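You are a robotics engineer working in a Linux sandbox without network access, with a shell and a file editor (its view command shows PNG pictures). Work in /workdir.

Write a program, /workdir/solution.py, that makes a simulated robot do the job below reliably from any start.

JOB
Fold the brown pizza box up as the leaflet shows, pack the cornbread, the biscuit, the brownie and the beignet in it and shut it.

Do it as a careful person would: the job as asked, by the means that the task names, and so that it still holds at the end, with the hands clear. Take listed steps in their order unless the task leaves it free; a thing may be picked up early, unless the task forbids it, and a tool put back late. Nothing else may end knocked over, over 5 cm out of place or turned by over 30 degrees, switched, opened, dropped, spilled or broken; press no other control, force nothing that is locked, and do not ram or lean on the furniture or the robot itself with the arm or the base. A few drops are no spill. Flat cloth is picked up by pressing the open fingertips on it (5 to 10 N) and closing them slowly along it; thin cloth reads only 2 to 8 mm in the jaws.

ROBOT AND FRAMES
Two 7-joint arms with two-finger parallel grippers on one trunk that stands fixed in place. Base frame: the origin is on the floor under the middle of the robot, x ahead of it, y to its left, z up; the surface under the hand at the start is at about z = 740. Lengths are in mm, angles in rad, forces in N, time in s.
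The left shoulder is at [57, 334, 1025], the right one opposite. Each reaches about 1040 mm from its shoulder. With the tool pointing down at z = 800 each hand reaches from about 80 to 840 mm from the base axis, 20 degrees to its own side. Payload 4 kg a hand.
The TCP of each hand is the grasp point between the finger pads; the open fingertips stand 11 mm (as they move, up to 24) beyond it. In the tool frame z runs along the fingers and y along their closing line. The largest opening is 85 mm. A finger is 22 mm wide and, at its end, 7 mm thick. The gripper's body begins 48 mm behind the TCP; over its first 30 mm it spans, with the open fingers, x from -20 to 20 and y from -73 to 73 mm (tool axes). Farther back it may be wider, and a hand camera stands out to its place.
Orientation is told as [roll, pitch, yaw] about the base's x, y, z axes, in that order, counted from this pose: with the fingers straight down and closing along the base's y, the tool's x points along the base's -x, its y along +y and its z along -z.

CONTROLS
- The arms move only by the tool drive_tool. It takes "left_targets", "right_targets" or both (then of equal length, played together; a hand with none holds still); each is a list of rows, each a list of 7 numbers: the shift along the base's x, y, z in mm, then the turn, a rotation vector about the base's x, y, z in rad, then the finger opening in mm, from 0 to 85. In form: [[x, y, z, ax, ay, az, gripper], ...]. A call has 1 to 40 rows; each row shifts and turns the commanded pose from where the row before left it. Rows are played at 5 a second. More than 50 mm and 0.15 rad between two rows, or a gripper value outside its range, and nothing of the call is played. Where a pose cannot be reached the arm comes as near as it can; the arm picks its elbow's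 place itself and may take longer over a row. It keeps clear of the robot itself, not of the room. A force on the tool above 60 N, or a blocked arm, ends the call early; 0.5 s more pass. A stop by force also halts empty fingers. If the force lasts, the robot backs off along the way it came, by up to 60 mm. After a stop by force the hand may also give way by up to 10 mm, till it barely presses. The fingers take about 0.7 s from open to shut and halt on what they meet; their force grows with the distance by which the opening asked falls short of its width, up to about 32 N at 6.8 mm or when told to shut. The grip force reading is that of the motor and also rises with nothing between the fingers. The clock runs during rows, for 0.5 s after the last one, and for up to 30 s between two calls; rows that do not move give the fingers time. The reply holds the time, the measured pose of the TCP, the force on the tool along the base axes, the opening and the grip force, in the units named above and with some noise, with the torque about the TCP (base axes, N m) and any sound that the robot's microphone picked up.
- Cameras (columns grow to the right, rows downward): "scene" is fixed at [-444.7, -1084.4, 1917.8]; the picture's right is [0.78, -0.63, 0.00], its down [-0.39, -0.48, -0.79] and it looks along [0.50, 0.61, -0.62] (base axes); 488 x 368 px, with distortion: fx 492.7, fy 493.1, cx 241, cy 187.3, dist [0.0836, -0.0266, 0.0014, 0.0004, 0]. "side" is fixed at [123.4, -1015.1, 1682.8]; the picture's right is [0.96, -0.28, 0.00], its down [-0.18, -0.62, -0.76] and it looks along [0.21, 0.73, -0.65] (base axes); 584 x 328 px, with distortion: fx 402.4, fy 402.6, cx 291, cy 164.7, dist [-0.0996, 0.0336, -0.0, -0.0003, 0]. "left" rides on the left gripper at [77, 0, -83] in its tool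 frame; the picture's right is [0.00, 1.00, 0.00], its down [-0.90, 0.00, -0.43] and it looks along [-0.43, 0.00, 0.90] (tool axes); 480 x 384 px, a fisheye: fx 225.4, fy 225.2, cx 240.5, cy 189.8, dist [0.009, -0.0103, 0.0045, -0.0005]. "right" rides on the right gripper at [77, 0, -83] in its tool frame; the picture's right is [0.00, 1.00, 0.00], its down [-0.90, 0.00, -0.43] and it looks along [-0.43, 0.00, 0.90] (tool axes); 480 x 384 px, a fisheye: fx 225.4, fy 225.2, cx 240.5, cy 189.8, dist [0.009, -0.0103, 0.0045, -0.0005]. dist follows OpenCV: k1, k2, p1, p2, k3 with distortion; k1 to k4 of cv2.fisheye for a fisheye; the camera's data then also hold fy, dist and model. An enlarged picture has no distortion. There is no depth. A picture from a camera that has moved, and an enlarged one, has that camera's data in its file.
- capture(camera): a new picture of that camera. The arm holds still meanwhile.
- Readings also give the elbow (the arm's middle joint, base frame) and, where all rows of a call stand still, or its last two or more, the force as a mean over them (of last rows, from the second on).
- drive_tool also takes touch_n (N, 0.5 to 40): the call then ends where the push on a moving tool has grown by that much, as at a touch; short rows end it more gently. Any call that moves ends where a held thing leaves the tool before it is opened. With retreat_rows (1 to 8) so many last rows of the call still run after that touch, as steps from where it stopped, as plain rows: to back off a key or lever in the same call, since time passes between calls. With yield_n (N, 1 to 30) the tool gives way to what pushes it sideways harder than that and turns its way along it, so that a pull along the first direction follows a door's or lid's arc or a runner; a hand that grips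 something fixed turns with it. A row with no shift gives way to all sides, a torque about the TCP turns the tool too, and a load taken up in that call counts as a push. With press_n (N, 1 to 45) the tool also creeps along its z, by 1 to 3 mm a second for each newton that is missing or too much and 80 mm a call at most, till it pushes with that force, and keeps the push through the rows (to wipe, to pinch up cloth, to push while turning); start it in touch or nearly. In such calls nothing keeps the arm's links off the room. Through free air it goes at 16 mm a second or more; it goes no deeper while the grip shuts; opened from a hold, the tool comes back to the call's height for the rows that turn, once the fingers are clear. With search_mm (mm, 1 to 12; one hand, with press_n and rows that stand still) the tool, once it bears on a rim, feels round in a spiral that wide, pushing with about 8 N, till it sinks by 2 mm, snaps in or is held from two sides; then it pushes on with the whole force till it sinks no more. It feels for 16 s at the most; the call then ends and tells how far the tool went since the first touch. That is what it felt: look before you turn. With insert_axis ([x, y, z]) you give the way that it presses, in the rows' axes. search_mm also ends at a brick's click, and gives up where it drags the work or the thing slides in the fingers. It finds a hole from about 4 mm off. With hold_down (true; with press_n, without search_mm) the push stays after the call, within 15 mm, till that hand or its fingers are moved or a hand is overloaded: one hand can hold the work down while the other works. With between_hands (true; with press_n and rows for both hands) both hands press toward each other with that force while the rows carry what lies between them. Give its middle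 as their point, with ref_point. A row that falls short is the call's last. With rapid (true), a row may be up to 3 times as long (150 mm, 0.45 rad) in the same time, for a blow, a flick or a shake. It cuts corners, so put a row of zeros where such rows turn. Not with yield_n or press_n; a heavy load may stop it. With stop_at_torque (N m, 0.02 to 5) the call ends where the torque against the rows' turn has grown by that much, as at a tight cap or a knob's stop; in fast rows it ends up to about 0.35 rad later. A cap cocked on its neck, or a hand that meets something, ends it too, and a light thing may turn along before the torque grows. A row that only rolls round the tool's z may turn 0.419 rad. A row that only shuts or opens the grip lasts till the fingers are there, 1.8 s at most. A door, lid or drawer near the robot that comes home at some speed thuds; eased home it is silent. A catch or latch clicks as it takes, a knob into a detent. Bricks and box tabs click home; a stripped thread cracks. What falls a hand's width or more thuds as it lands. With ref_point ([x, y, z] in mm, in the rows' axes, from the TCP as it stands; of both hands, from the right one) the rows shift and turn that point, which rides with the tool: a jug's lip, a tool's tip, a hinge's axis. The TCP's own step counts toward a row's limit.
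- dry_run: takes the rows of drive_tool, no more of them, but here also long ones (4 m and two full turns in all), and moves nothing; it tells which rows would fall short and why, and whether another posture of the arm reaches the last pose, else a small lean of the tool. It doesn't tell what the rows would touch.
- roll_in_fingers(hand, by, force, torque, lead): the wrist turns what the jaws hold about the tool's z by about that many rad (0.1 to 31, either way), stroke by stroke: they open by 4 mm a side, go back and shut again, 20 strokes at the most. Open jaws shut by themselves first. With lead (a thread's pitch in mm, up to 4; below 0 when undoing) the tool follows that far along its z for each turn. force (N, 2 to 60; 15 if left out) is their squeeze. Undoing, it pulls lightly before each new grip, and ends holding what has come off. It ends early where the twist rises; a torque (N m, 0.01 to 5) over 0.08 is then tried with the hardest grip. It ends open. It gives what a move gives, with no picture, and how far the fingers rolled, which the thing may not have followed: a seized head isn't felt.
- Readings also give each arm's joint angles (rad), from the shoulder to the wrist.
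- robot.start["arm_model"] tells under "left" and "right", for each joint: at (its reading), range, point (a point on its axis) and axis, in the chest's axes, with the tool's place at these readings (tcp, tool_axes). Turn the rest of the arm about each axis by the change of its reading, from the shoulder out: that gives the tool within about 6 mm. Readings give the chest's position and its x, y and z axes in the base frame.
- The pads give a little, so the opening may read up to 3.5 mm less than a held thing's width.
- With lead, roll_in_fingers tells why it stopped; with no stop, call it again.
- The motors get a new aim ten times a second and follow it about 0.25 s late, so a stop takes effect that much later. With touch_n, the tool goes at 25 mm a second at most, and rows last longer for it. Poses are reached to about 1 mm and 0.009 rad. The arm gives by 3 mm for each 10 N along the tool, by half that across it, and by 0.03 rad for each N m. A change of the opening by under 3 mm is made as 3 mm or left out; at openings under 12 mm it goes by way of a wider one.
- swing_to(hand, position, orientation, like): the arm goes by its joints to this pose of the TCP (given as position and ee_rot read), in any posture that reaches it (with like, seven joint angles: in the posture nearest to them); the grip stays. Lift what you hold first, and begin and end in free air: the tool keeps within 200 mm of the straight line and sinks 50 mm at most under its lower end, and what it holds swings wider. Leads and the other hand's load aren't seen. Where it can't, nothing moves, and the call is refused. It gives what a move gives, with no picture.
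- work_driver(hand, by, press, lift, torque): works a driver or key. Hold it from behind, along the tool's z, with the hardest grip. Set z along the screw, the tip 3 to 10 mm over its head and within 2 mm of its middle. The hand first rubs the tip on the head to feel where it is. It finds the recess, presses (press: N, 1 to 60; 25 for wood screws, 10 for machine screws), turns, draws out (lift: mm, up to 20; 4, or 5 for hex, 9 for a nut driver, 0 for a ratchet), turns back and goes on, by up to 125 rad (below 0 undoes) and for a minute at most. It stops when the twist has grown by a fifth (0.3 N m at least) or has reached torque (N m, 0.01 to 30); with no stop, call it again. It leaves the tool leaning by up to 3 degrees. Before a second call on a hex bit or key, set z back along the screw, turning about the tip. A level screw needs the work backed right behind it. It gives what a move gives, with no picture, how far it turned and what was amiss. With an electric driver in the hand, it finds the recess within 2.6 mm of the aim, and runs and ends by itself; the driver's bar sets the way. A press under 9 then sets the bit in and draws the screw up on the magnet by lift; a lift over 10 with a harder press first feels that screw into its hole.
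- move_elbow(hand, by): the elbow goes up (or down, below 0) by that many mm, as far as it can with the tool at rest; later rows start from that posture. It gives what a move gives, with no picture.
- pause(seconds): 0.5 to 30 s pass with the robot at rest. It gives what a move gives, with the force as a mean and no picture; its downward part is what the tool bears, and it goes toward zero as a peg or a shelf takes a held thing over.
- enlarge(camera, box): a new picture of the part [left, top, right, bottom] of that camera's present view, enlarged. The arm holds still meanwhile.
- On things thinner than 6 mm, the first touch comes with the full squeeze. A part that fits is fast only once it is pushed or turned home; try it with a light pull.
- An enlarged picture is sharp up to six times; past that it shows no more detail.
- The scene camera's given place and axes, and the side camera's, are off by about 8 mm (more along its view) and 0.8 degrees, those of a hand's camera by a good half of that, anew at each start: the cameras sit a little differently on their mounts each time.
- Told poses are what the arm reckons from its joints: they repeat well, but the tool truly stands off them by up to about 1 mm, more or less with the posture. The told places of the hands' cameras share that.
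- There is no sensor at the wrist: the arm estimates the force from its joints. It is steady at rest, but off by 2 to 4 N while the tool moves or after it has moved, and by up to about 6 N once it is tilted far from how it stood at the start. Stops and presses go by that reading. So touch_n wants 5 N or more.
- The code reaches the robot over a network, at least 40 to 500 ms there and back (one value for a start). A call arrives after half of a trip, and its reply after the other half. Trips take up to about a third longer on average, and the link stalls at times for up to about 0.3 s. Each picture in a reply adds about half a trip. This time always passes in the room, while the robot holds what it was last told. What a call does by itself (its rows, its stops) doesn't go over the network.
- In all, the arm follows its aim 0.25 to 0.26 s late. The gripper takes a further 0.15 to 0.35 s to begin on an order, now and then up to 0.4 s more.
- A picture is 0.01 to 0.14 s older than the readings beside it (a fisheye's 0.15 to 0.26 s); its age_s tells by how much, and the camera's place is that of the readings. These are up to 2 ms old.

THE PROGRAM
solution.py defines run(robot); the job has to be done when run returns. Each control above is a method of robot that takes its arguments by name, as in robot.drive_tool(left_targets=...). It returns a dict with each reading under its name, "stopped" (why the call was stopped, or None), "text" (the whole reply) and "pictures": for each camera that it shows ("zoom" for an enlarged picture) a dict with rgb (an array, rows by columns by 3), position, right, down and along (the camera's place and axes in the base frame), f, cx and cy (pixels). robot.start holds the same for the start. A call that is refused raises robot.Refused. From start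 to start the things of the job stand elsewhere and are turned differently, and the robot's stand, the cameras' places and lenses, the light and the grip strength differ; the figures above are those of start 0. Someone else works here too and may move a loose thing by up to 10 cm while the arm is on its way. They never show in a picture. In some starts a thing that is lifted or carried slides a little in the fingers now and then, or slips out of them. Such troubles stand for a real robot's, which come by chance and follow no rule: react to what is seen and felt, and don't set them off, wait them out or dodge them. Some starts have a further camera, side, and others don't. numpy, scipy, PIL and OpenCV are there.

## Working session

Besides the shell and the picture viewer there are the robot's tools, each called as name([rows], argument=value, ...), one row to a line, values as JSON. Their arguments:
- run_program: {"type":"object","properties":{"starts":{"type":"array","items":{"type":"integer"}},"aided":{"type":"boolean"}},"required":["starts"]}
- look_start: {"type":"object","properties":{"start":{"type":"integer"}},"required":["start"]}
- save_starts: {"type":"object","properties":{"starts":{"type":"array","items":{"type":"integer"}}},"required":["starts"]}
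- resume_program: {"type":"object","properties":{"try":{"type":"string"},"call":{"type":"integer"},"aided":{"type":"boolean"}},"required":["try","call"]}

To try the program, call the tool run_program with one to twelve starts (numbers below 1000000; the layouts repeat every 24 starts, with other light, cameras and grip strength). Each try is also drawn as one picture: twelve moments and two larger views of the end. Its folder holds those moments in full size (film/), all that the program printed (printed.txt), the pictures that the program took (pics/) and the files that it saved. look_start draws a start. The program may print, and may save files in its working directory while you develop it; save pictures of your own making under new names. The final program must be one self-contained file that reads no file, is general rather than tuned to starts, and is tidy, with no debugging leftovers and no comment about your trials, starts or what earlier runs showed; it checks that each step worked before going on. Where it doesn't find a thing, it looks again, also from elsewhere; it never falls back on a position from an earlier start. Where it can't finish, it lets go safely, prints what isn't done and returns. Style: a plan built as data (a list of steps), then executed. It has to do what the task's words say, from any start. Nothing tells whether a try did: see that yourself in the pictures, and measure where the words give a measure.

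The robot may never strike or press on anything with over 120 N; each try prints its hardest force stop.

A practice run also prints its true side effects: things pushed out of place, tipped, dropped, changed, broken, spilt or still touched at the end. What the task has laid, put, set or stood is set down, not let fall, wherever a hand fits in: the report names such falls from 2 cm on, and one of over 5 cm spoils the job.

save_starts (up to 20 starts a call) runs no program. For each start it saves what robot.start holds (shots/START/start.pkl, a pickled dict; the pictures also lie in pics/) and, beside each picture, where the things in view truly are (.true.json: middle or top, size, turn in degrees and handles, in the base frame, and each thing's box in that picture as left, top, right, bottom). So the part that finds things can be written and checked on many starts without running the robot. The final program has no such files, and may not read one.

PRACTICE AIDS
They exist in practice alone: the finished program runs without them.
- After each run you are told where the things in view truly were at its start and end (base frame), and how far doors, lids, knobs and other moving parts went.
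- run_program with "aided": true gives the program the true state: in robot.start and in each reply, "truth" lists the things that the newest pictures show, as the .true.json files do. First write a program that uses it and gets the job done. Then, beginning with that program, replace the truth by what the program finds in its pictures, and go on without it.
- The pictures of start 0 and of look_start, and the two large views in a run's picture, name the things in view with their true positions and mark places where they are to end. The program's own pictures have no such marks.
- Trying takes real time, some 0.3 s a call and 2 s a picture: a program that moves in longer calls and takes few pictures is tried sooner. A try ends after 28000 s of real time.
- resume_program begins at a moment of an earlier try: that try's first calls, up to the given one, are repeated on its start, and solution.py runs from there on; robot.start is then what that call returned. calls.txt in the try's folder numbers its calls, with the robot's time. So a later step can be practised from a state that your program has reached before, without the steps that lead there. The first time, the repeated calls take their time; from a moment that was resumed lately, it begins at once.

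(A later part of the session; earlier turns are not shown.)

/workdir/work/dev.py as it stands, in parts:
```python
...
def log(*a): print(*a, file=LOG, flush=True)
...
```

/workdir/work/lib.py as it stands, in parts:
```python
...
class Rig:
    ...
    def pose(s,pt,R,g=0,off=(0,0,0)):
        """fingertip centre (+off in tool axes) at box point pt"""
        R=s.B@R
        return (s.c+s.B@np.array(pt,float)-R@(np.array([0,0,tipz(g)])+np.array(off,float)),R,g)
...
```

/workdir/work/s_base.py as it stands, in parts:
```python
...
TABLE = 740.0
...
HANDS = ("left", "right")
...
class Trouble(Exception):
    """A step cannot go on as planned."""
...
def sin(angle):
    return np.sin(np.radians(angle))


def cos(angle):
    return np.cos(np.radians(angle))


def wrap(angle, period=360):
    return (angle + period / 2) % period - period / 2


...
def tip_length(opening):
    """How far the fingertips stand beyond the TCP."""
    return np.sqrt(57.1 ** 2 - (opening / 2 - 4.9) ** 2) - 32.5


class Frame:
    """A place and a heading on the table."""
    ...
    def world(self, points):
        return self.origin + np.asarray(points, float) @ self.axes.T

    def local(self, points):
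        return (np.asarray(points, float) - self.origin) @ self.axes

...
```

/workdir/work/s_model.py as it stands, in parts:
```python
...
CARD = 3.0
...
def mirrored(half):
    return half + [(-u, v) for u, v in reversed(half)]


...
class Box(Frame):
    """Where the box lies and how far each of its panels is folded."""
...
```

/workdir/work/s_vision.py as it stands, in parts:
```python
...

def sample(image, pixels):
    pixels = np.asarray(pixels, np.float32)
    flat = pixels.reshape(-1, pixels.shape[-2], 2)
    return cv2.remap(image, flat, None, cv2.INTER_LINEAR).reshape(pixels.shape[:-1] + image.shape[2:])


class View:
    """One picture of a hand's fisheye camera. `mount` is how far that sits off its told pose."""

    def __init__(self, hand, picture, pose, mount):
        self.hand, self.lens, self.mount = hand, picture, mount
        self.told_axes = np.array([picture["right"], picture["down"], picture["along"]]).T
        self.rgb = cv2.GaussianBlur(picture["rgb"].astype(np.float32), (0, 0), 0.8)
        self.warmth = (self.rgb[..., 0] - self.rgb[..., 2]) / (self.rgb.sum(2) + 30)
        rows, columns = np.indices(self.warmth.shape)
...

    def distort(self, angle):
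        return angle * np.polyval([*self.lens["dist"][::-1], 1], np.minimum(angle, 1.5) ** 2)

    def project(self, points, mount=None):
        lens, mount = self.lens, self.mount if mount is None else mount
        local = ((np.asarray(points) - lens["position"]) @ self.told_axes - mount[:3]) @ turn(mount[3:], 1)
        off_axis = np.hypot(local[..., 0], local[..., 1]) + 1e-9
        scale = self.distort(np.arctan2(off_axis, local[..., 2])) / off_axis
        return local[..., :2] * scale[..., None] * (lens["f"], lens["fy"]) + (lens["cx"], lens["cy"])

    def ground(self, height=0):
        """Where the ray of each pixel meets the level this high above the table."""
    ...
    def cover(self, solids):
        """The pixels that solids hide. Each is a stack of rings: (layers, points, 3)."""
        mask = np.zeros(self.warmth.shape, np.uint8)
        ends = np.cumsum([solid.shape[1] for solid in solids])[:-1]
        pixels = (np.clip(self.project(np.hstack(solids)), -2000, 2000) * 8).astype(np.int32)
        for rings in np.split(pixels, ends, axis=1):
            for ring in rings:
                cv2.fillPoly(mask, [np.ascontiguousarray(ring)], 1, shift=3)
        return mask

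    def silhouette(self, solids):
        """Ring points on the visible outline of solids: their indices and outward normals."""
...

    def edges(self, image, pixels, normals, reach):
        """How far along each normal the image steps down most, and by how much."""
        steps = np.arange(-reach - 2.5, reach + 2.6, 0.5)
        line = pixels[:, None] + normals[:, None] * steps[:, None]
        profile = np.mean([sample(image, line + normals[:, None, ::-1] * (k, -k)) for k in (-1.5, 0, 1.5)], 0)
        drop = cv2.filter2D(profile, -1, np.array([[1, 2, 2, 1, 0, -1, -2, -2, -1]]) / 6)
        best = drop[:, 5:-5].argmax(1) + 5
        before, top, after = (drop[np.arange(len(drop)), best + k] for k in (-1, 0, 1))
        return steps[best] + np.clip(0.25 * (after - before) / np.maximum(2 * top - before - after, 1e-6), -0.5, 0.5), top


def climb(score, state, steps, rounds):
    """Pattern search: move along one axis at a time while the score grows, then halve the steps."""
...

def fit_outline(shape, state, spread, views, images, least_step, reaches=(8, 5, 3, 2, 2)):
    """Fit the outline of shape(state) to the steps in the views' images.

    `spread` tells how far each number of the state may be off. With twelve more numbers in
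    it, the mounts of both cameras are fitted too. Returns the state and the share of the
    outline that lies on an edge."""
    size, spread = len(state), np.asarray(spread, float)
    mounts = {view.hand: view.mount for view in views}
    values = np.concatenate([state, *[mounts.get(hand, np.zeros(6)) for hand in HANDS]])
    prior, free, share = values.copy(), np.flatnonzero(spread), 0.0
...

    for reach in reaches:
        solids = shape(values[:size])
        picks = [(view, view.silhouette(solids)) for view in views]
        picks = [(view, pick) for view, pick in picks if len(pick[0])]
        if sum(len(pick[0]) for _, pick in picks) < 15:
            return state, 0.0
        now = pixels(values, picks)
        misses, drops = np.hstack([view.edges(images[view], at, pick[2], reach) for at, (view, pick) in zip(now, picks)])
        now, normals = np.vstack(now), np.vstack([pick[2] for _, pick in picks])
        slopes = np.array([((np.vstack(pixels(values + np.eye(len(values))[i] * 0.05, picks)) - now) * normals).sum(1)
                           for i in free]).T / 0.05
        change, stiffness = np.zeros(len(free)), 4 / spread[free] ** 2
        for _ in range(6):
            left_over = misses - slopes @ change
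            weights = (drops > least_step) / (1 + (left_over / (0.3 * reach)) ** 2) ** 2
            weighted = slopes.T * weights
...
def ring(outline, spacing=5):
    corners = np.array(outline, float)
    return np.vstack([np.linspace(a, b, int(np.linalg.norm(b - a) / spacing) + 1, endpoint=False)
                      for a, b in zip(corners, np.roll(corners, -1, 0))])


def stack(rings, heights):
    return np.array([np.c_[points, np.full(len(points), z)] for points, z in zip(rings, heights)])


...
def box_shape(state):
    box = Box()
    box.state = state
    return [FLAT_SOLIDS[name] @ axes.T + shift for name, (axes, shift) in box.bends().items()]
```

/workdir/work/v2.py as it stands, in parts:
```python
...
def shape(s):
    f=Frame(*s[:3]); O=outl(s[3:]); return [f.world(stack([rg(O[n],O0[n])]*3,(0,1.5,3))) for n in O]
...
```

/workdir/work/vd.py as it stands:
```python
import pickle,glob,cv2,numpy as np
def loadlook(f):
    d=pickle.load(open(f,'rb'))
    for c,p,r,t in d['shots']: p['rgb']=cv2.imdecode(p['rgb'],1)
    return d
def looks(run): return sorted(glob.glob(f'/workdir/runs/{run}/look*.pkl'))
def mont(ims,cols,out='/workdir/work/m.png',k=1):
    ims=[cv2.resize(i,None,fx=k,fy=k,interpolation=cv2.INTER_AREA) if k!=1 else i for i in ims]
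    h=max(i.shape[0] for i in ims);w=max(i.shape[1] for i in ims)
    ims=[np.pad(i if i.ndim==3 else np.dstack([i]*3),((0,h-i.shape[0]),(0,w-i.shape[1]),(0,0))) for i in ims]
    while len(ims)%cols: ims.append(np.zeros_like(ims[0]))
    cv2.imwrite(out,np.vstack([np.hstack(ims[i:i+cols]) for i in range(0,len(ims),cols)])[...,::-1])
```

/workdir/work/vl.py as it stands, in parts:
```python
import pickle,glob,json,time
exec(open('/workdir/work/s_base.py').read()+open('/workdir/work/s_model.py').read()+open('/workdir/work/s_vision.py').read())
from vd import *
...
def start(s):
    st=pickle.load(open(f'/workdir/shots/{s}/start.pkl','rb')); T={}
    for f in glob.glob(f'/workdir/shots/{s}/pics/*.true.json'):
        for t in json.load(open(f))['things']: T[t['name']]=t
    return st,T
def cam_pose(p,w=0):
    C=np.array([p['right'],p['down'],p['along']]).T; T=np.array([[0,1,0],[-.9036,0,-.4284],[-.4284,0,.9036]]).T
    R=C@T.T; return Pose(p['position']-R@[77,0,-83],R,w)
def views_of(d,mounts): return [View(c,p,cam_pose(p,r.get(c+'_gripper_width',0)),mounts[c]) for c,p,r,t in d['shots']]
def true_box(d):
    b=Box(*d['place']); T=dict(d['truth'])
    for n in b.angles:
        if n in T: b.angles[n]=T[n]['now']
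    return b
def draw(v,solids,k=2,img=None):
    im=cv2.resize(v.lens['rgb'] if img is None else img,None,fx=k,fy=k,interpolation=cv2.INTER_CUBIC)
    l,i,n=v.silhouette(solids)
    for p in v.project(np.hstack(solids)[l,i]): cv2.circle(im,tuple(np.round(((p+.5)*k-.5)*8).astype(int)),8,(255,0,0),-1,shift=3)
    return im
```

```bash
cd /workdir/work; cp -r /workdir/work /tmp/work_bak1 2>/dev/null; python3 - <<'E'
s=open('s_vision.py').read()
old=s[s.index('class View:'):s.index('    def distort')]
new='''class Camera:
    """How far a hand's camera sits off its told pose, and the table's colour in its pictures."""

    def __init__(self):
        self.mount = np.zeros(6)
        self.table_colour = np.full(3, 100.0)


class View:
    """One picture of a hand's fisheye camera."""

    def __init__(self, hand, camera, picture, pose):
        self.hand, self.camera, self.mount, self.lens = hand, camera, camera.mount, picture
        self.told_axes = np.array([picture["right"], picture["down"], picture["along"]]).T
        self.rgb = cv2.GaussianBlur(picture["rgb"].astype(np.float32), (0, 0), 0.8)
        rows, columns = np.indices(self.rgb.shape[:2])
        self.offsets = np.dstack([(columns - picture["cx"]) / picture["f"], (rows - picture["cy"]) / picture["fy"]])
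        clear = np.linalg.norm(self.offsets, axis=2) < 1.03
        for column, row in self.project([pose.position + pose.axes @ (11, y, tip_length(pose.opening))
                                         for y in (-pose.opening / 2, pose.opening / 2)]):
            clear &= rows < row + np.clip(np.abs(columns - column) - 36, -8, 30)
        self.clear = clear.astype(np.float32)
        self.balance()

    def balance(self):
        """Express each pixel's tone as warmth, greenness and brightness relative to the table."""
        table = self.camera.table_colour
        red, green, blue = np.moveaxis(self.rgb * (table.mean() / table), 2, 0)
        total = red + green + blue + 30
        self.tones = np.dstack([(red - blue) / total, 1.5 * (2 * green - red - blue) / total,
                                0.08 * np.log(total / (table.sum() + 30))]).astype(np.float32)
        self.warmth = np.ascontiguousarray(self.tones[..., 0])

    def likeness(self, name):
        """From -1 to 1: how much nearer each pixel's tone is to this thing's than to any other's."""
        gaps = {thing: np.linalg.norm(self.tones - np.float32(tone), axis=2) for thing, tone in TONES.items()}
        own = gaps.pop(name)
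        return np.clip((np.min(list(gaps.values()), 0) - own) / 0.03, -1, 1) * self.clear

    def at(self, image, points):
        """An image's values where these points show; NaN where they do not."""
        pixels = self.project(points)
        return np.where(sample(self.clear, pixels) > 0.99, sample(image, pixels), np.nan)

'''
s=s.replace(old,new)
s=s.replace('mask = np.zeros(self.warmth.shape, np.uint8)','mask = np.zeros(self.clear.shape, np.uint8)')
s=s.replace('def edges(self, image, pixels, normals, reach):\n        """How far along each normal the image steps down most, and by how much."""','def edges(self, pixels, normals, reach):\n        """How far along each normal the warmth steps down most, and by how much."""')
s=s.replace('sample(image, line + normals','sample(self.warmth, line + normals')
s=s.replace('def fit_outline(shape, state, spread, views, images, least_step, reaches=(8, 5, 3, 2, 2)):\n    """Fit the outline of shape(state) to the steps in the views\' images.','def fit_outline(shape, state, spread, views, reaches=(8, 5, 3, 2, 2)):\n    """Fit the outline of shape(state) to where the warmth steps down in the views.')
s=s.replace('view.edges(images[view], at, pick[2], reach)','view.edges(at, pick[2], reach)').replace('least_step','LEAST_STEP')
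s=s.replace('''def sample(image''','''LEAST_STEP = 0.04
TONES = {"table": (0, 0, 0), "board": (-0.19, 0.01, 0), "card": (0.17, 0.02, 0.02),
         **{name: kind.tone for name, kind in FOODS.items()}}


def sample(image''',1)
s+='''def level(xs, ys, height):
    return np.dstack([*np.meshgrid(xs, ys, indexing="ij"), np.full((len(xs), len(ys)), TABLE + height)])


def seen_mean(layers):
    """The mean of the values that were seen, 0 where there is none."""
    return np.nansum(layers, 0) / np.maximum(np.isfinite(layers).sum(0), 1)


def footprint(box, xs, ys):
    """The cells of a grid on the table that lie under the box."""
    mask = np.zeros((len(xs), len(ys)), np.uint8)
    for solid in box_shape(box.state):
        cells = (solid[0, :, 1::-1] - (ys[0], xs[0])) / (xs[1] - xs[0])
        cv2.fillPoly(mask, [np.round(cells).astype(np.int32)], 1)
    return mask


def grown(mask, cells):
    return cv2.dilate(mask.astype(np.uint8), np.ones((2 * cells + 1,) * 2))


def overlap(solids, images):
    """The sum of each view's image over the pixels that the solids cover."""
    return sum(float(image[view.cover(solids) > 0].sum()) for view, image in images.items())


def find_blank(views):
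    """The flat blank, as the place where its shape is warmest against its surroundings."""
    xs, ys, around = np.arange(50, 950, 4), np.arange(-950, 550, 4), np.arange(-420, 421, 4)
    layers = np.array([view.at(view.warmth, level(xs, ys, CARD)) for view in views])
    warmth = np.clip(seen_mean(layers), -0.1, 0.2).astype(np.float32)
    best, box = 0.05, None
    for yaw in range(-60, 61, 2):
        inside = footprint(Box(yaw=yaw), around, around)
        rim, margin = (grown(1 - inside, 5) & inside), grown(inside, 5) - inside
        contrast = cv2.filter2D(warmth, -1, rim / rim.sum() - margin / margin.sum())
        i, j = np.unravel_index(contrast.argmax(), contrast.shape)
        if contrast[i, j] > best:
            best, box = contrast[i, j], Box(xs[i], ys[j], yaw)
    if box is None:
        raise Trouble("the blank is not in sight")
    return box


def calibrate(cameras, views, box):
    """Take the cameras' mounts and the table's colour from views of the flat blank."""
    for camera in cameras.values():
        camera.mount[:] = 0
    spread = np.r_[20, 20, 5, np.zeros(len(box.angles)), [5, 5, 5, 0.5, 0.5, 0.5] * 2]
    box.state, _ = fit_outline(box_shape, box.state, spread, views, (12, 8, 5, 3, 2, 2))
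    for view in views:
        state, share = fit_outline(box_shape, box.state, spread[:3], [view])
        if share < 0.4 or np.abs(state - box.state).max() > 4:
            raise Trouble("the views of the blank do not agree")
    for hand, camera in cameras.items():
        margins = []
        for view in [view for view in views if view.hand == hand]:
            inside = view.cover(box_shape(box.state))
            margin = (grown(inside, 25) > grown(inside, 5)) & (view.clear > 0)
            margins.append(view.rgb[margin & (view.warmth < np.median(view.warmth[inside > 0]) - 0.11)])
        camera.table_colour = np.median(np.vstack(margins), 0)
    for view in views:
        view.balance()


def map_table(views, box):
    """The x of the table's near edge, and the y at which other things begin to stand on it."""
    xs, ys = box.place[0] + np.arange(-400, 400, 3), box.place[1] + np.arange(-700, 700, 3)
    layers = np.array([np.abs(view.at(view.warmth, level(xs, ys, 0))) for view in views])
    blank = grown(footprint(box, xs, ys), 3) > 0
    bare = (layers < 0.028).any(0) & ~blank
    taken = np.isfinite(layers).any(0) & ~bare & ~blank
    first = 4 + np.argmax([(bare[i + 2] & bare[i + 4] & taken[i - 2] & taken[i - 4]).sum()
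                           for i in range(4, len(xs) // 2)])
    things = cv2.erode(taken[first + 5:first + 100].astype(np.uint8), np.ones((5, 5))).any(0)
    return xs[first] - 2, min(ys[things & (ys > box.place[1])], default=ys[-1]) - 6


def track_box(box, views, table_edge, loose, unsure):
    """Fit the box to new views. Unsure panels may stand at any angle, loose ones a little off."""
    images = {view: np.clip((view.warmth - 0.08) / 0.04, -1, view.ground()[..., 0] > table_edge) * view.clear
              for view in views}
    names = ["x", "y", "yaw", *box.angles]
    expected = box.state

    def score(state):
        return overlap(box_shape(state), images) - np.abs(state - expected).sum()

    state = climb(score, expected, np.r_[16, 16, 4, np.zeros(len(box.angles))], 3)
    for name in list(unsure) * 2:
        state = max((np.where(np.array(names) == name, angle, state)
                     for angle in np.r_[np.arange(0, 126, 6), expected[names.index(name)]]), key=score)
    if unsure:
        state = climb(score, state, [4, 4, 1] + [4 * (name in unsure) for name in box.angles], 2)
    spread = [10, 10, 3] + [10 if name in unsure else 3 * (name in loose) for name in box.angles]
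    state, _ = fit_outline(box_shape, state, spread, views)
    covered = overlap(box_shape(state), {view: np.abs(image) for view, image in images.items()})
    if overlap(box_shape(state), images) < 0.7 * covered or covered < 2000:
        raise Trouble("the box is not in sight")
    box.state = state


def food_shape(kind, place, rest):
    """A pastry as a stack of two rounded rectangles."""
    bearings = np.arange(0, 360, 7.5) + 3.75
    rim = np.c_[cos(bearings), sin(bearings)]
    outline = np.sign(rim) * (np.array(kind.size[:2]) / 2 - kind.corner) + kind.corner * rim
    return [Frame(*place).world(stack([outline] * 2, (rest + 2, rest + kind.size[2] - 2)))]


def spot_food(view, name, box, table_edge):
    """Where a pastry lies in a view, or None."""
    kind, likeness = FOODS[name], view.likeness(name)
    xs, ys = table_edge + np.arange(0, 380, 3), view.lens["position"][1] + np.arange(-300, 300, 3)
    alike = np.nan_to_num(view.at(np.maximum(likeness, 0), level(xs, ys, kind.size[2])))
    contrast = cv2.blur(alike, (15, 15)) - cv2.blur(alike, (31, 31))
    i, j = np.unravel_index(contrast.argmax(), contrast.shape)
    if contrast[i, j] < 0.3:
        return None
    food = Food(name, xs[i], ys[j])
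    beside = food.world(stack([ring(mirrored([(38, -38), (38, 38)]))], [BOARD]))
    if np.all(np.abs(box.local(food.origin)[:2]) < 86):
        food.rest = CARD
    elif seen_mean(view.at(view.likeness("board"), beside).ravel() > 0) > 0.2:
        food.rest = BOARD

    def score(place):
        return overlap(food_shape(kind, place, food.rest), {view: likeness})

    starts = [climb(score, food.place + (0, 0, yaw), (4, 4, 0), 2) for yaw in range(0, 180, 15)]
    food.place = climb(score, max(starts, key=score), (2, 2, 6), 3)
    return food


'''
open('s_vision.py','w').write(s)
m=open('s_model.py').read()
m+='''# ---------------------------------------------------------------- the food

BOARD = 10.0
# `squeeze` is how far the jaws shut beyond the width; `spot` is the place in the box.
Kind = namedtuple("Kind", "size corner tone squeeze spot")
FOODS = {
    "cornbread": Kind((48, 48, 28), 2, (0.37, 0.08, 0.02), 2, (36, -38)),
    "biscuit": Kind((53, 53, 31), 26.5, (0.27, 0.03, 0.03), 2, (-36, -38)),
    "brownie": Kind((50, 46, 24), 2, (0.25, -0.13, -0.05), 4, (36, 35)),
    "beignet": Kind((54, 54, 29), 14, (0.08, 0.01, 0.06), 4, (-36, 35)),
}


class Food(Frame):
    """Where a pastry lies, and how high above the table it rests."""

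    def __init__(self, name, x, y):
        super().__init__(x, y)
        self.kind, self.rest = FOODS[name], 0.0

    def distance(self, points):
        """How far points are from its outline, seen from above."""
        beyond = np.abs(self.local(points)[..., :2]) - np.array(self.kind.size[:2]) / 2 + self.kind.corner
        return np.linalg.norm(np.maximum(beyond, 0), axis=-1) + np.minimum(beyond.max(-1), 0) - self.kind.corner


'''
open('s_model.py','w').write(m)
v=open('vl.py').read()
v=v.replace("def views_of(d,mounts): return [View(c,p,cam_pose(p,r.get(c+'_gripper_width',0)),mounts[c]) for c,p,r,t in d['shots']]","def views_of(d,cams): return [View(c,cams[c],p,cam_pose(p,r.get(c+'_gripper_width',0))) for c,p,r,t in d['shots']]")
open('vl.py','w').write(v)
E
cat > v3.py <<'E'
from vl import *
import sys
AB={'near wall':'NW','far wall':'FW','near front ear':'nfe','far front ear':'ffe','near back ear':'nbe','far back ear':'fbe','near wing':'nwg','far wing':'fwg','flap':'flap','front wall':'FR','wall top':'WT','inner wall':'IW','back wall':'BW','lid':'lid'}
np.set_printoptions(precision=1)
for run in sys.argv[1:]:
    cams={h:Camera() for h in HANDS}; L=[loadlook(f) for f in looks(run)]; t=time.time()
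    V=[v for d in L[:4] for v in views_of(d,cams)]; box=find_blank(V[:4]); p0=box.place.copy(); calibrate(cams,V,box); edge,free=map_table(V[:6],box)
    print(run,p0-L[0]['place'],box.place-L[0]['place'],'edge',edge,'free',free,[c.table_colour for c in cams.values()],'%.1fs'%(time.time()-t))
    for k,d in list(enumerate(L))[4:]:
        tb=true_box(d); V=views_of(d,cams); t=time.time(); uns=d['kw'].get('unsure',[])
        if 'food' in d['kw']:
            for n in FOODS:
                f=spot_food(V[0],n,box,edge); T=d['truth'][n]
                print('    ',n[:4],None if f is None else (f.place[:2]-T['centre'][:2],round(wrap(f.place[2]-T['yaw'],180 if n=='brownie' else 90)),f.rest,T['foot_top_z'][0]-740),end='')
            print(' %.1fs'%(time.time()-t)); continue
        for n in uns: box.angles[n]={'back wall':35,'lid':15 if len(uns)>1 else 90,'flap':62}.get(n,88)
        if uns==['lid']: box.angles.update({'back wall':89,'flap':88})
        try: track_box(box,V,edge,list(box.angles) if uns else [],uns)
        except Trouble as e: print(e)
        print(' ',k+1,box.place-d['place'],' '.join(f'{AB[n]}{a:.0f}/{tb.angles[n]:.0f}' for n,a in box.angles.items() if n in uns or (uns and abs(a-tb.angles[n])>2.5)),'%.1fs'%(time.time()-t))
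E
python3 v3.py 024_start15; python3 v3.py 024_start8 024_start9 024_start11 | grep 024
```

```text
024_start15 [ 0.6 -3.6 -0.8] [ 0.4 -0.4 -0.1] edge 197.78919603157073 free -74.83011945492711 [array([100.5, 103.3, 107.3], dtype=float32), array([ 98.9, 102.7, 108. ], dtype=float32)] 1.2s
  5 [ 0.4 -0.5 -0.1]  0.2s
  6 [ 0.1 -0.3 -0.2]  0.1s
  7 [ 0.  -0.6 -0. ] FW85/84 fbe-0/-7 ffe-0/-7 0.3s
  8 [ 0.4 -0.5 -0.1]  0.1s
  9 [-0.1 -0.9 -0.3]  0.1s
  10 [ 0.2 -0.7 -0.2] NW84/84 fbe-1/-7 ffe-0/-7 0.2s
  11 [ 0.7 -1.7 -0.3]  0.1s
  12 [ 0.  -0.9 -0.2] nbe88/82 fbe89/84 ffe-0/-7 0.4s
  13 [ 0.1 -0.4 -0.2]  0.1s
  14 [ 0.2 -0.7 -0.1] nbe88/82 nfe87/81 fbe89/84 ffe88/82 0.3s
  15 [ 0.5 -0.9 -0.1]  0.1s
  16 [-0.1 -0.5 -0.3] FR90/90 WT88/93 IW88/86 nbe88/82 nfe87/90 fbe89/84 0.4s
  17 [ 0.4 -0.4 -0.2]  0.2s
  18 [ 0.1 -0.8 -0. ]  0.1s
  19 [ 0.2 -0.3  0. ]  0.2s
  20 [ 0.  -0.1  0.1]  0.1s
  21 [ 0.4 -0.8 -0.3] WT88/93 nwg90/90 nbe88/82 nfe85/90 fbe89/83 ffe87/90 0.2s
  22 [ 1.  -0.  -0.4]  0.1s
  23 [ 0.7 -0.8 -0.2] FR86/90 WT88/93 nbe88/82 nfe85/90 fwg89/89 fbe89/83 ffe86/90 0.3s
  24 [ 1.2 -0.4 -0.2]  0.1s
  25 [-0.  -0.2 -0.2] FR86/90 WT88/93 flap67/67 nbe88/82 nfe86/90 fbe89/83 ffe86/90 0.3s
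  26 [ 0.3 -2.  -0.1]  0.1s
  27 [ 0.5 -1.7 -0.1]  0.1s
  28 [ 2.6 -1.1 -0.1] FR87/90 WT87/91 BW25/89 lid13/1 flap62/56 nbe88/85 nfe85/90 FW92/89 fwg91/89 fbe89/85 ffe86/90 0.5s
     corn (array([2.8, 0.2]), -4, 10.0, 10.0)     bisc (array([ 2.3, -0.8]), 15, 10.0, 10.0)     brow (array([-0.2, -0.8]), 0, 10.0, 10.0)     beig (array([-0.2, -1.8]), -7, 10.0, 10.0) 0.4s
  30 [ 2.6 -1.4 -0.1]  0.1s
     corn None     bisc (array([ 6.8, -0.6]), 18, 10.0, 10.0)     brow (array([-1.2, -2.6]), 0, 10.0, 10.0)     beig (array([ 0.3, -3.6]), 0, 10.0, 10.0) 0.3s
  32 [ 2.4 -1.4 -0. ]  0.1s
     corn None     bisc None     brow (array([ 0.8, -2.6]), -2, 10.0, 10.0)     beig (array([-0.2, -4.6]), 8, 10.0, 10.0) 0.3s
  34 [ 2.6 -1.1 -0.1]  0.1s
     corn None     bisc None     brow None     beig (array([-0.2,  1. ]), -7, 10.0, 10.0) 0.2s
  36 [ 2.5 -1.4 -0.1]  0.1s
  37 [ 2.7 -1.9 -0.2]  0.1s
  38 [ 3.4 -0.3  0.1] WT87/91 lid88/93 NW87/90 nfe85/90 FW93/90 ffe85/90 0.2s
024_start8 [ 3.4  5.1 -0.4] [-0.2  0.1  0.2] edge 248.32119639316892 free 128.02004180652017 [array([ 91.7,  99.1, 104.9], dtype=float32), array([105.4, 113.6, 121.3], dtype=float32)] 1.0s
024_start9 [ 3.  -4.  -0.7] [ 0.2 -0.1 -0.1] edge 298.20164521105653 free 58.897377954678774 [array([86.5, 91.9, 99.1], dtype=float32), array([ 98.3, 107. , 116.3], dtype=float32)] 1.1s
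024_start11 [ 4.  -1.1  0.2] [-0.4 -0.1 -0.1] edge 348.63392904563716 free -43.994298920344875 [array([112.3, 116.9, 118. ], dtype=float32), array([125.1, 122.6, 119.1], dtype=float32)] 1.1s
```

```bash
cd /workdir/work; cat > v4.py <<'E'
from vl import *
run='024_start15'
cams={h:Camera() for h in HANDS}; L=[loadlook(f) for f in looks(run)]
V=[v for d in L[:4] for v in views_of(d,cams)]; box=find_blank(V[:4]); calibrate(cams,V,box); edge,free=map_table(V[:6],box)
ims=[]
for k in (28,30):
    d=L[k]; v=views_of(d,cams)[0]; S=[]
    for n in FOODS:
        T=d['truth'][n]; S+=food_shape(FOODS[n],(*T['centre'][:2],T['yaw']),T['foot_top_z'][0]-740)
    ims.append(draw(v,S,3)[:560,420:1060])
d=L[29]; b=true_box(d); b.angles.update({'back wall':35,'lid':15}); V=views_of(d,cams); track_box(b,V,edge,[],['back wall','lid','flap']); print(b.place-d['place'],b.angles['back wall'],b.angles['lid'],{n:d['truth'][n]['now'] for n in('back wall','lid','flap')})
ims.append(draw(V[1],box_shape(b.state),3)[200:760,0:640]); 
mont(ims,3)
E
python3 v4.py
```

```text
[ 0.57  1.   -0.22] 32.57681515599369 2.786243526377896 {'back wall': 35.5, 'lid': -0.5, 'flap': 55.6}
```

View /workdir/work/m.png

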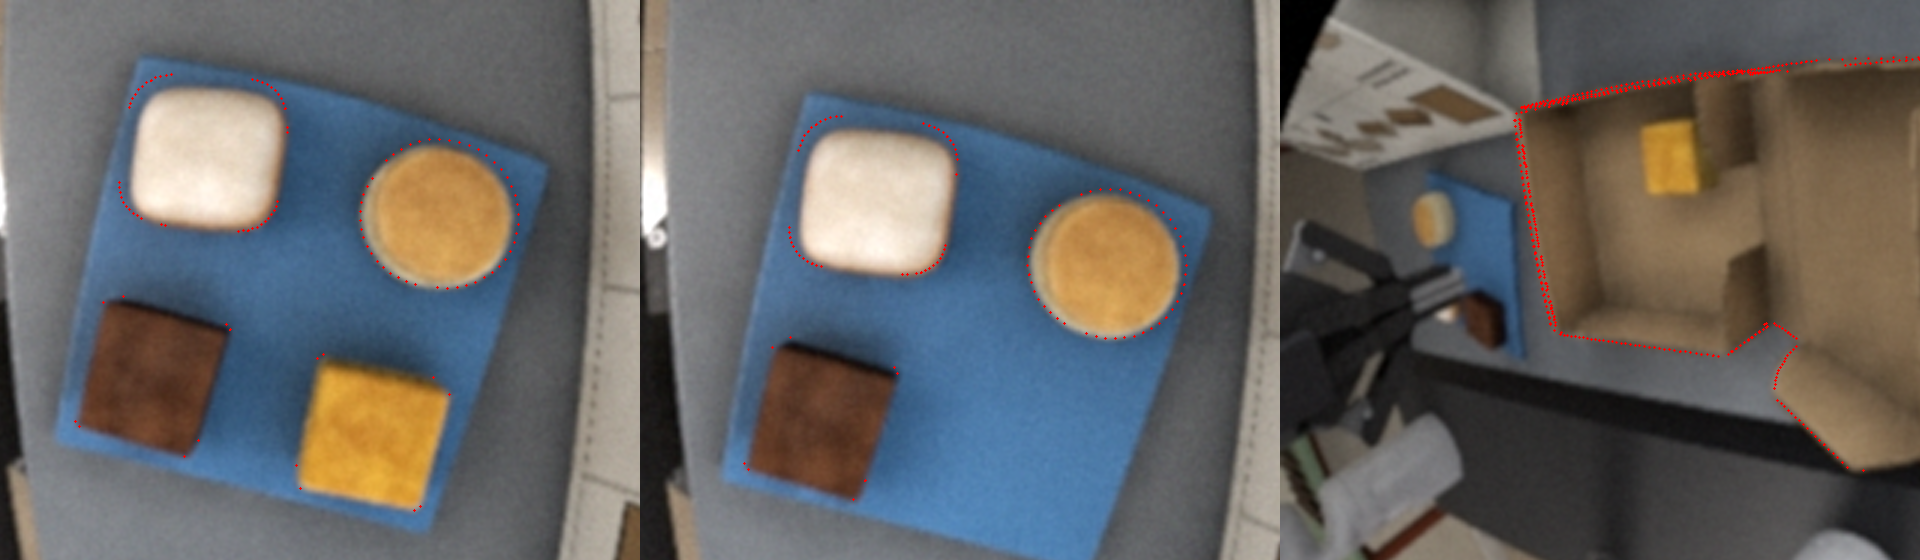

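```bash
cd /workdir/work; python3 - <<'E'
s=open('s_vision.py').read()
old=s[s.index('def food_shape'):s.index('def spot_food')]
new='''def food_shape(kind, place, rest):
    """A pastry as a stack of rounded rectangles."""
    bearings = np.arange(7.5, 360, 15)
    rim = np.c_[cos(bearings), sin(bearings)]
    outline = ring(np.sign(rim) * (np.array(kind.size[:2]) / 2 - kind.corner) + kind.corner * rim, 4)
    rings = [outline * scale for scale in (kind.top, 1, 1, kind.top)]
    return [Frame(*place).world(stack(rings, rest + kind.size[2] * np.array([0.03, 0.35, 0.65, 0.97])))]


'''
s=s.replace(old,new)
s=s.replace('''    food.place = climb(score, max(starts, key=score), (2, 2, 6), 3)
''','''    food.place = climb(score, max(starts, key=score), (2, 2, 6), 3)
    if food.rest != CARD:
        food.place, _ = fit_outline(lambda place: food_shape(kind, place, food.rest), food.place,
                                    (5, 5, 10), [view], (4, 3, 2))
''')
s=s.replace('return xs[first] - 2,','return xs[first],')
open('s_vision.py','w').write(s)
m=open('s_model.py').read()
m=m.replace('"size corner tone squeeze spot"','"size corner top tone squeeze spot"').replace('28), 2, (','28), 2, 1, (').replace('26.5, (','26.5, 0.88, (').replace('24), 2, (','24), 2, 1, (').replace('29), 14, (','29), 15, 0.75, (')
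m=m.replace('# `squeeze` is how far the jaws shut beyond the width; `spot` is the place in the box.','# `corner` is a radius, `top` the top face\'s share of the width, `squeeze` how far the jaws\n# shut beyond the width, and `spot` the place in the box.')
open('s_model.py','w').write(m)
E
sed -i "s/{'back wall':35,'lid':15 if len(uns)>1 else 90,'flap':62}/{'back wall':35,'lid':0 if len(uns)>1 else 90,'flap':62}/; s/uns=d\['kw'\].get('unsure',\[\])/uns=d['kw'].get('unsure',[]); uns=['back wall','flap'] if 'back wall' in uns else uns/" v3.py
python3 v3.py 024_start15 | tail -11; python3 v3.py 024_start11 | tail -5; cat > v5.py <<'E'
from vl import *
np.set_printoptions(precision=0)
for s in range(24):
    st,T=start(s); lf=T['box leaflet']['centre']; edge=200+50*int(round((lf[0]-537)/50)); b=T['brown pizza box']; box=Box(*b['centre'][:2],b['yaw']-180)
    cam=Camera(); v=View('left',cam,st['pictures']['left'],cam_pose(st['pictures']['left'],85))
    g=v.ground(); c=v.cover(box_shape(box.state)); on=(g[...,0]>edge+10)&(g[...,0]<edge+230)&(g[...,1]>-800)&(g[...,1]<lf[1]+180)&(v.clear>0)&(grown(c,4)==0)&(v.warmth>-.13)&(v.warmth<.06)
    cam.table_colour=np.median(v.rgb[on],0); v.balance(); v.clear[:]=np.linalg.norm(v.offsets,axis=2)<1.03
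    o=[]
    for n in FOODS:
        f=spot_food(v,n,box,edge); t=T.get(n)
        o.append('-' if f is None else '?' if t is None else f"{f.place[:2]-t['centre'][:2]}{round(wrap(f.place[2]-t['yaw'],180 if n=='brownie' else 90)) if n!='biscuit' else ''} r{f.rest:.0f}")
    print(s,*o,sep=' | ')
E
python3 v5.py
```

```text
  28 [ 2.4 -1.1 -0.1] FR87/90 WT87/91 BW35/89 flap62/56 nbe88/85 nfe85/90 FW92/89 fwg91/89 fbe89/85 ffe86/90 0.4s
     corn (array([ 0.1, -0.3]), -2, 10.0, 10.0)     bisc (array([ 1. , -0.7]), 18, 10.0, 10.0)     brow (array([ 0.8, -2.8]), 0, 10.0, 10.0)     beig (array([ 0.7, -1.8]), 1, 10.0, 10.0) 0.8s
  30 [ 2.4 -1.3 -0.1]  0.1s
     corn None     bisc (array([ 0.9, -1.1]), 3, 10.0, 10.0)     brow (array([ 0.8, -3.4]), 0, 10.0, 10.0)     beig (array([ 0.8, -2. ]), 0, 10.0, 10.0) 0.6s
  32 [ 2.2 -1.2 -0.1]  0.1s
     corn None     bisc None     brow (array([ 0.7, -2.5]), 0, 10.0, 10.0)     beig (array([-0.1, -1.7]), 0, 10.0, 10.0) 0.4s
  34 [ 2.4 -1.  -0.1]  0.1s
     corn None     bisc None     brow None     beig (array([ 0.1, -1.1]), -1, 10.0, 10.0) 0.3s
  36 [ 2.4 -1.2 -0.1]  0.1s
  37 [ 2.6 -1.6 -0.2]  0.1s
  38 [ 3.3 -0.3  0.1] WT87/91 lid88/93 nfe85/90 FW93/90 ffe85/90 0.3s
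  27 [-0.6  0.2  0.1]  0.1s
  28 [-1.  -0.2 -0.1] WT88/93 flap68/66 nbe87/84 0.3s
  29 [ 0.1 -0.6 -0.3]  0.1s
  30 [0.3 0.4 0.1] BW37/89 lid-2/2 flap62/55 nfe87/90 fbe81/85 0.3s
     corn (array([-0.2, -0.5]), 0, 10.0, 10.0)     bisc (array([ 0.6, -1. ]), -2, 10.0, 10.0)     brow (array([ 0.9, -2.9]), 1, 10.0, 10.0)     beig (array([ 1.3, -2.8]), 2, 10.0, 10.0) 0.7s
0 | [-4. -4.]0 r10 | [-4. -6.] r10 | [-3. -6.]1 r10 | [-3. -6.]0 r10
1 | [-5. -1.]-1 r10 | [-5. -1.] r10 | [-5. -0.]-4 r10 | [-5. -0.]-2 r10
2 | [-3. -2.]0 r10 | [-4. -2.] r10 | [-8. -4.]89 r10 | [ 15. 283.]-24 r0
3 | [-2. -5.]-1 r10 | [ -7. -15.] r10 | [-3. -7.]1 r10 | [-3. -5.]-4 r10
4 | [-7. -3.]0 r10 | [-6. -3.] r10 | [-8. -3.]-6 r10 | [-6. -1.]2 r10
5 | [-2. -2.]-1 r10 | - | [-4. -9.]-90 r10 | [-9. -2.]4 r10
6 | [ 3. -1.]1 r10 | [ 2. -1.] r10 | [ 3. -0.]7 r10 | [ 4. -2.]1 r10
7 | [-5. -3.]0 r10 | [-6. -3.] r10 | [-5. -1.]1 r10 | [-6. -2.]1 r10
8 | [-11.  -8.]2 r10 | [-14. -15.] r10 | [-4. -9.]0 r10 | [-2. -6.]5 r10
9 | [-1.  3.]0 r10 | [-1.  3.] r10 | [3. 2.]-90 r10 | [-3.  3.]0 r10
10 | [-5. -5.]1 r10 | [-5. -4.] r10 | [-6. -5.]0 r10 | [-6. -3.]-2 r10
11 | [ 0. -1.]3 r10 | [-1. -0.] r10 | [-1. -5.]2 r10 | [-2.  0.]0 r10
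12 | [-4.  4.]2 r10 | [-3.  4.] r10 | [-2.  7.]1 r10 | [-1.  5.]3 r10
13 | [-1. -5.]2 r10 | [ 0. -7.] r10 | [ 0. -4.]0 r10 | [ 1. -5.]0 r10
14 | [-3. -1.]-3 r10 | [-2. -0.] r10 | [-9. -1.]90 r10 | [244. 388.]-2 r0
15 | [ 2. -5.]2 r10 | [ 1. -5.] r10 | [ 2. -6.]7 r10 | [ 2. -6.]-1 r10
16 | [-7. -6.]20 r10 | - | [ -4. -11.]-8 r10 | [ 78. 282.]7 r0
17 | [ 5. -6.]6 r10 | [ 6. -5.] r10 | [ 3. -8.]-2 r10 | [ 5. -3.]-1 r10
18 | [ 4. -2.]2 r10 | [ 3. -1.] r10 | [ 1. -1.]1 r10 | [ 1. -1.]-1 r10
19 | [-2. -2.]-1 r10 | [ 1. -0.] r10 | [-2.  0.]0 r10 | [-1.  0.]1 r10
20 | [2. 2.]0 r10 | [2. 2.] r10 | [1. 2.]1 r10 | [2. 3.]-5 r10
21 | - | [-19. -15.] r10 | [-7. -3.]-1 r10 | [-5. -4.]-5 r10
22 | [-1.  1.]-3 r10 | [0. 1.] r10 | [-1.  2.]-2 r10 | [-2.  1.]-1 r10
23 | [ 4. -4.]-1 r10 | [ 2. -4.] r10 | [  3. -10.]-88 r10 | [ 2. -6.]-14 r10
```

```bash
cd /workdir/work; cat > v4.py <<'E'
from vl import *
run='024_start15'
cams={h:Camera() for h in HANDS}; L=[loadlook(f) for f in looks(run)]
V=[v for d in L[:4] for v in views_of(d,cams)]; box=find_blank(V[:4]); calibrate(cams,V,box); edge,free=map_table(V[:6],box)
print([c.mount for c in cams.values()])
for k in (26,29,36):
    d=L[k]; b=true_box(d); V=views_of(d,cams)
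    if k>27: b.angles.update({'back wall':35.5,'lid':0})
    for v in V:
        s,sh=fit_outline(box_shape,b.state,(10,10,3),[v]); print(k,v.hand,s[:3]-d['place'],round(sh,2),len(v.silhouette(box_shape(s))[0]))
d=L[29]; b=true_box(d); V=views_of(d,cams)
mont([draw(V[0],box_shape(b.state),3)[:760,300:1150],draw(V[1],box_shape(b.state),3)[100:860,100:950]],2)
E
python3 v4.py
```

```text
[array([ 4.56, -2.42,  3.13,  0.15, -0.15,  0.15]), array([-0.98, -2.33,  3.01,  0.11, -0.15,  0.02])]
26 left [ 0.18 -0.71  0.14] 0.89 161
26 right [ 1.09 -0.89 -0.31] 0.72 433
29 left [ 0.37 -0.58 -0.02] 0.87 197
29 right [ 1.13 -1.55 -0.4 ] 0.83 515
36 left [ 0.19 -2.3   0.  ] 0.66 218
36 right [ 1.03 -1.57 -0.37] 0.74 521
```

```bash
cd /workdir/work; cat > v4.py <<'E'
from vl import *
np.set_printoptions(precision=1)
run='024_start15'
cams={h:Camera() for h in HANDS}; L=[loadlook(f) for f in looks(run)]
V=[v for d in L[:4] for v in views_of(d,cams)]; box=find_blank(V[:4]); calibrate(cams,V,box); edge,free=map_table(V[:6],box)
for k in (29,31,33,35):
    d=L[k]; v=views_of(d,cams)[0]; b=true_box(d)
    for n in FOODS:
        f=spot_food(v,n,b,edge); T=d['truth'][n]; c=np.array([*T['centre'][:2],T['foot_top_z'][1]])
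        print(n[:4],None if f is None else (f.place[:2]-T['centre'][:2],round(wrap(f.place[2]-T['yaw'],90)),f.rest),np.round(sample(v.tones,v.project(c[None]))[0]*100),end=' ')
    print()
mont([v.lens['rgb'][:300,80:400]]+[((v.likeness(n)+1)*127).astype(np.uint8)[:300,80:400] for n in FOODS],5)
E
python3 v4.py
```

```text
corn (array([ 0.3, -3.3]), 2, 3.0) [38.  9.  3.] bisc None [0. 0. 0.] brow None [0. 0. 0.] beig (array([ 278.3, -177.8]), -2, 0.0) [0. 0. 0.] 
corn (array([-0.2, -3.3]), 2, 3.0) [38. 10.  3.] bisc (array([ -4.7, -10.3]), -6, 3.0) [28.  4.  4.] brow None [0. 0. 0.] beig (array([ 278.8, -176.3]), 8, 0.0) [0. 0. 0.] 
corn (array([ 0.3, -4.1]), 2, 3.0) [38. 10.  3.] bisc (array([ -4.2, -10.6]), 3, 3.0) [28.  4.  4.] brow (array([-0.2, -0.6]), 0, 3.0) [ 25. -13.  -4.] beig (array([ 278.8, -176.6]), -1, 0.0) [0. 0. 0.] 
corn (array([-0.2, -3.5]), 0, 3.0) [38. 10.  3.] bisc (array([ -5.2, -10. ]), 6, 3.0) [27.  5.  4.] brow (array([-0.2, -0.5]), 0, 3.0) [ 25. -12.  -3.] beig (array([-1.2, -7.5]), 0, 3.0) [5. 4. 7.] 
```

View /workdir/work/m.png

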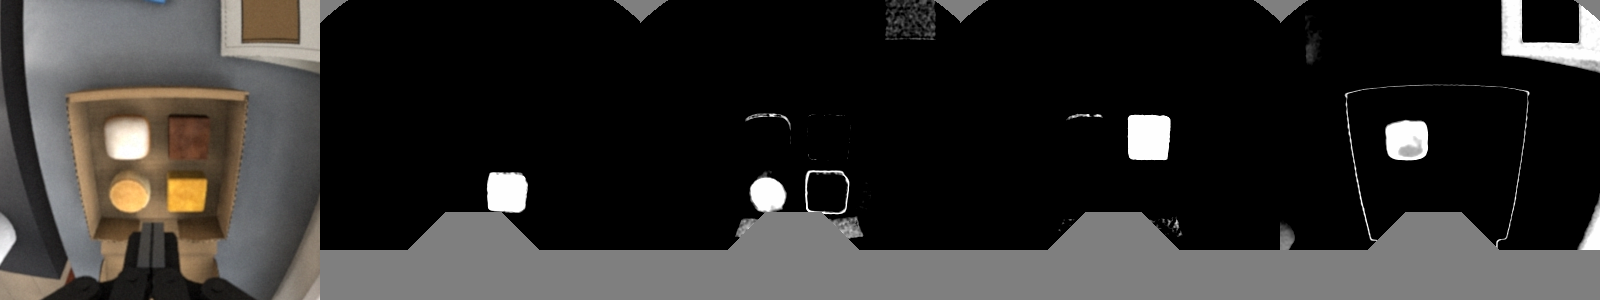

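```bash
cd /workdir/work; python3 - <<'E'
s=open('s_vision.py').read()
old=s[s.index('def spot_food'):]
new='''def spot_food(view, name, box, table_edge):
    """Where a pastry lies in a view, or None."""
    kind, likeness = FOODS[name], view.likeness(name)
    xs, ys = table_edge + np.arange(0, 380, 3), view.lens["position"][1] + np.arange(-240, 240, 3)
    alike = view.at(np.maximum(likeness, 0), level(xs, ys, kind.size[2] + BOARD / 2))
    radii = 3 * np.hypot(*np.mgrid[-17:18, -17:18])

    def mean(area):
        seen = cv2.filter2D(np.isfinite(alike).astype(np.float32), -1, area / area.sum())
        return cv2.filter2D(np.nan_to_num(alike), -1, area / area.sum()) / np.maximum(seen, 0.5)

    contrast = cv2.blur(mean(radii < 20) - 2 * mean((radii > 38) & (radii < 52)), (3, 3))
    i, j = np.unravel_index(contrast.argmax(), contrast.shape)
    if contrast[i, j] < 0.5:
        return None
    food = Food(name, xs[i], ys[j])
    beside = food.world(stack([ring(mirrored([(38, -38), (38, 38)]))], [BOARD]))
    if np.all(np.abs(box.local(food.origin)[:2]) < 86):
        food.rest = CARD
    elif seen_mean(np.sign(view.at(view.likeness("board"), beside).ravel())) > -0.6:
        food.rest = BOARD
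    images = {view: cv2.GaussianBlur(likeness, (0, 0), 2.5)}

    def shape(place):
        return food_shape(kind, place, food.rest)

    def score(place):
        return overlap([solid[0 if kind.top == 1 else -1:] for solid in shape(place)], images)

    starts = [climb(score, food.place + (0, 0, yaw), (4, 4, 0), 2) for yaw in range(0, 180, 15)]
    food.place = climb(score, max(starts, key=score), (2, 2, 6), 3)
    if food.rest != CARD:
        food.place, _ = fit_outline(shape, food.place, (5, 5, 20), [view], (5, 3, 2))
    return food


'''
s=s.replace(old,new); open('s_vision.py','w').write(s)
E
sed -i 's/^mont.*//; s/,np.round(sample(v.tones,v.project(c\[None\]))\[0\]\*100)//' v4.py; python3 v4.py; python3 v3.py 024_start15 | grep corn;  python3 v5.py | awk 'NR%2==1'
```

```text
corn (array([ 0.8, -3.8]), 3, 3.0) bisc None brow None beig None 
corn (array([-0.2, -3.3]), 2, 3.0) bisc (array([-0.2,  2.7]), -6, 3.0) brow None beig None 
corn (array([-0.2, -4.6]), 3, 3.0) bisc (array([-0.2,  2.4]), 12, 3.0) brow (array([-0.2, -1.1]), 2, 3.0) beig None 
corn (array([-0.2, -3.5]), 0, 3.0) bisc (array([-0.2,  2.5]), -6, 3.0) brow (array([-0.2, -1.5]), 0, 3.0) beig (array([2.3, 0. ]), -4, 3.0) 
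     corn (array([ 0.2, -0.3]), -1, 10.0, 10.0)     bisc (array([-0.9, -0.6]), 2, 10.0, 10.0)     brow (array([-1.2, -2. ]), -1, 10.0, 10.0)     beig (array([ 0.7, -1.9]), -1, 10.0, 10.0) 0.7s
     corn None     bisc (array([-0.9, -0.6]), 12, 10.0, 10.0)     brow (array([-0.9, -2.7]), -1, 10.0, 10.0)     beig (array([ 0.8, -2.1]), -1, 10.0, 10.0) 0.6s
     corn None     bisc None     brow (array([0.3, 0.9]), -1, 10.0, 10.0)     beig (array([-0.1, -1.7]), 0, 10.0, 10.0) 0.4s
     corn None     bisc None     brow None     beig (array([ 0.1, -1.1]), 0, 10.0, 10.0) 0.3s
0 | [-4. -5.]0 r10 | [-4. -6.] r10 | [-2. -6.]-4 r10 | [-3. -6.]-1 r10
2 | [-3. -2.]0 r10 | [-3. -2.] r10 | [-8. -4.]89 r10 | [-2. -3.]-1 r10
4 | [-6. -3.]0 r10 | [-7. -1.] r10 | [-8. -2.]-2 r10 | [-6. -1.]1 r10
6 | [ 4. -1.]0 r10 | [ 3. -1.] r10 | [ 2. -0.]5 r10 | [ 4. -2.]0 r10
8 | [-12.  -8.]2 r10 | [-2. -7.] r10 | [-3. -6.]1 r10 | [-2. -6.]3 r10
10 | [-5. -4.]1 r10 | [-5. -3.] r10 | [-5. -4.]0 r10 | [-6. -3.]-2 r10
12 | [-4.  4.]1 r10 | [-3.  4.] r10 | [-3.  6.]6 r10 | [-1.  5.]0 r10
14 | [-3. -1.]0 r10 | [-2. -0.] r10 | [-9. -1.]89 r10 | [-3.  0.]0 r10
16 | [-3. -8.]0 r10 | - | [ -2. -12.]0 r10 | [174.  95.]-32 r0
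18 | [ 4. -2.]0 r10 | [ 3. -0.] r10 | [ 2. -1.]0 r10 | [1. 0.]2 r10
20 | [2. 2.]0 r10 | [2. 2.] r10 | [1. 2.]0 r10 | [2. 3.]0 r10
22 | [-0.  1.]-1 r10 | [0. 1.] r10 | [-1.  2.]-1 r10 | [-2.  1.]1 r10
```

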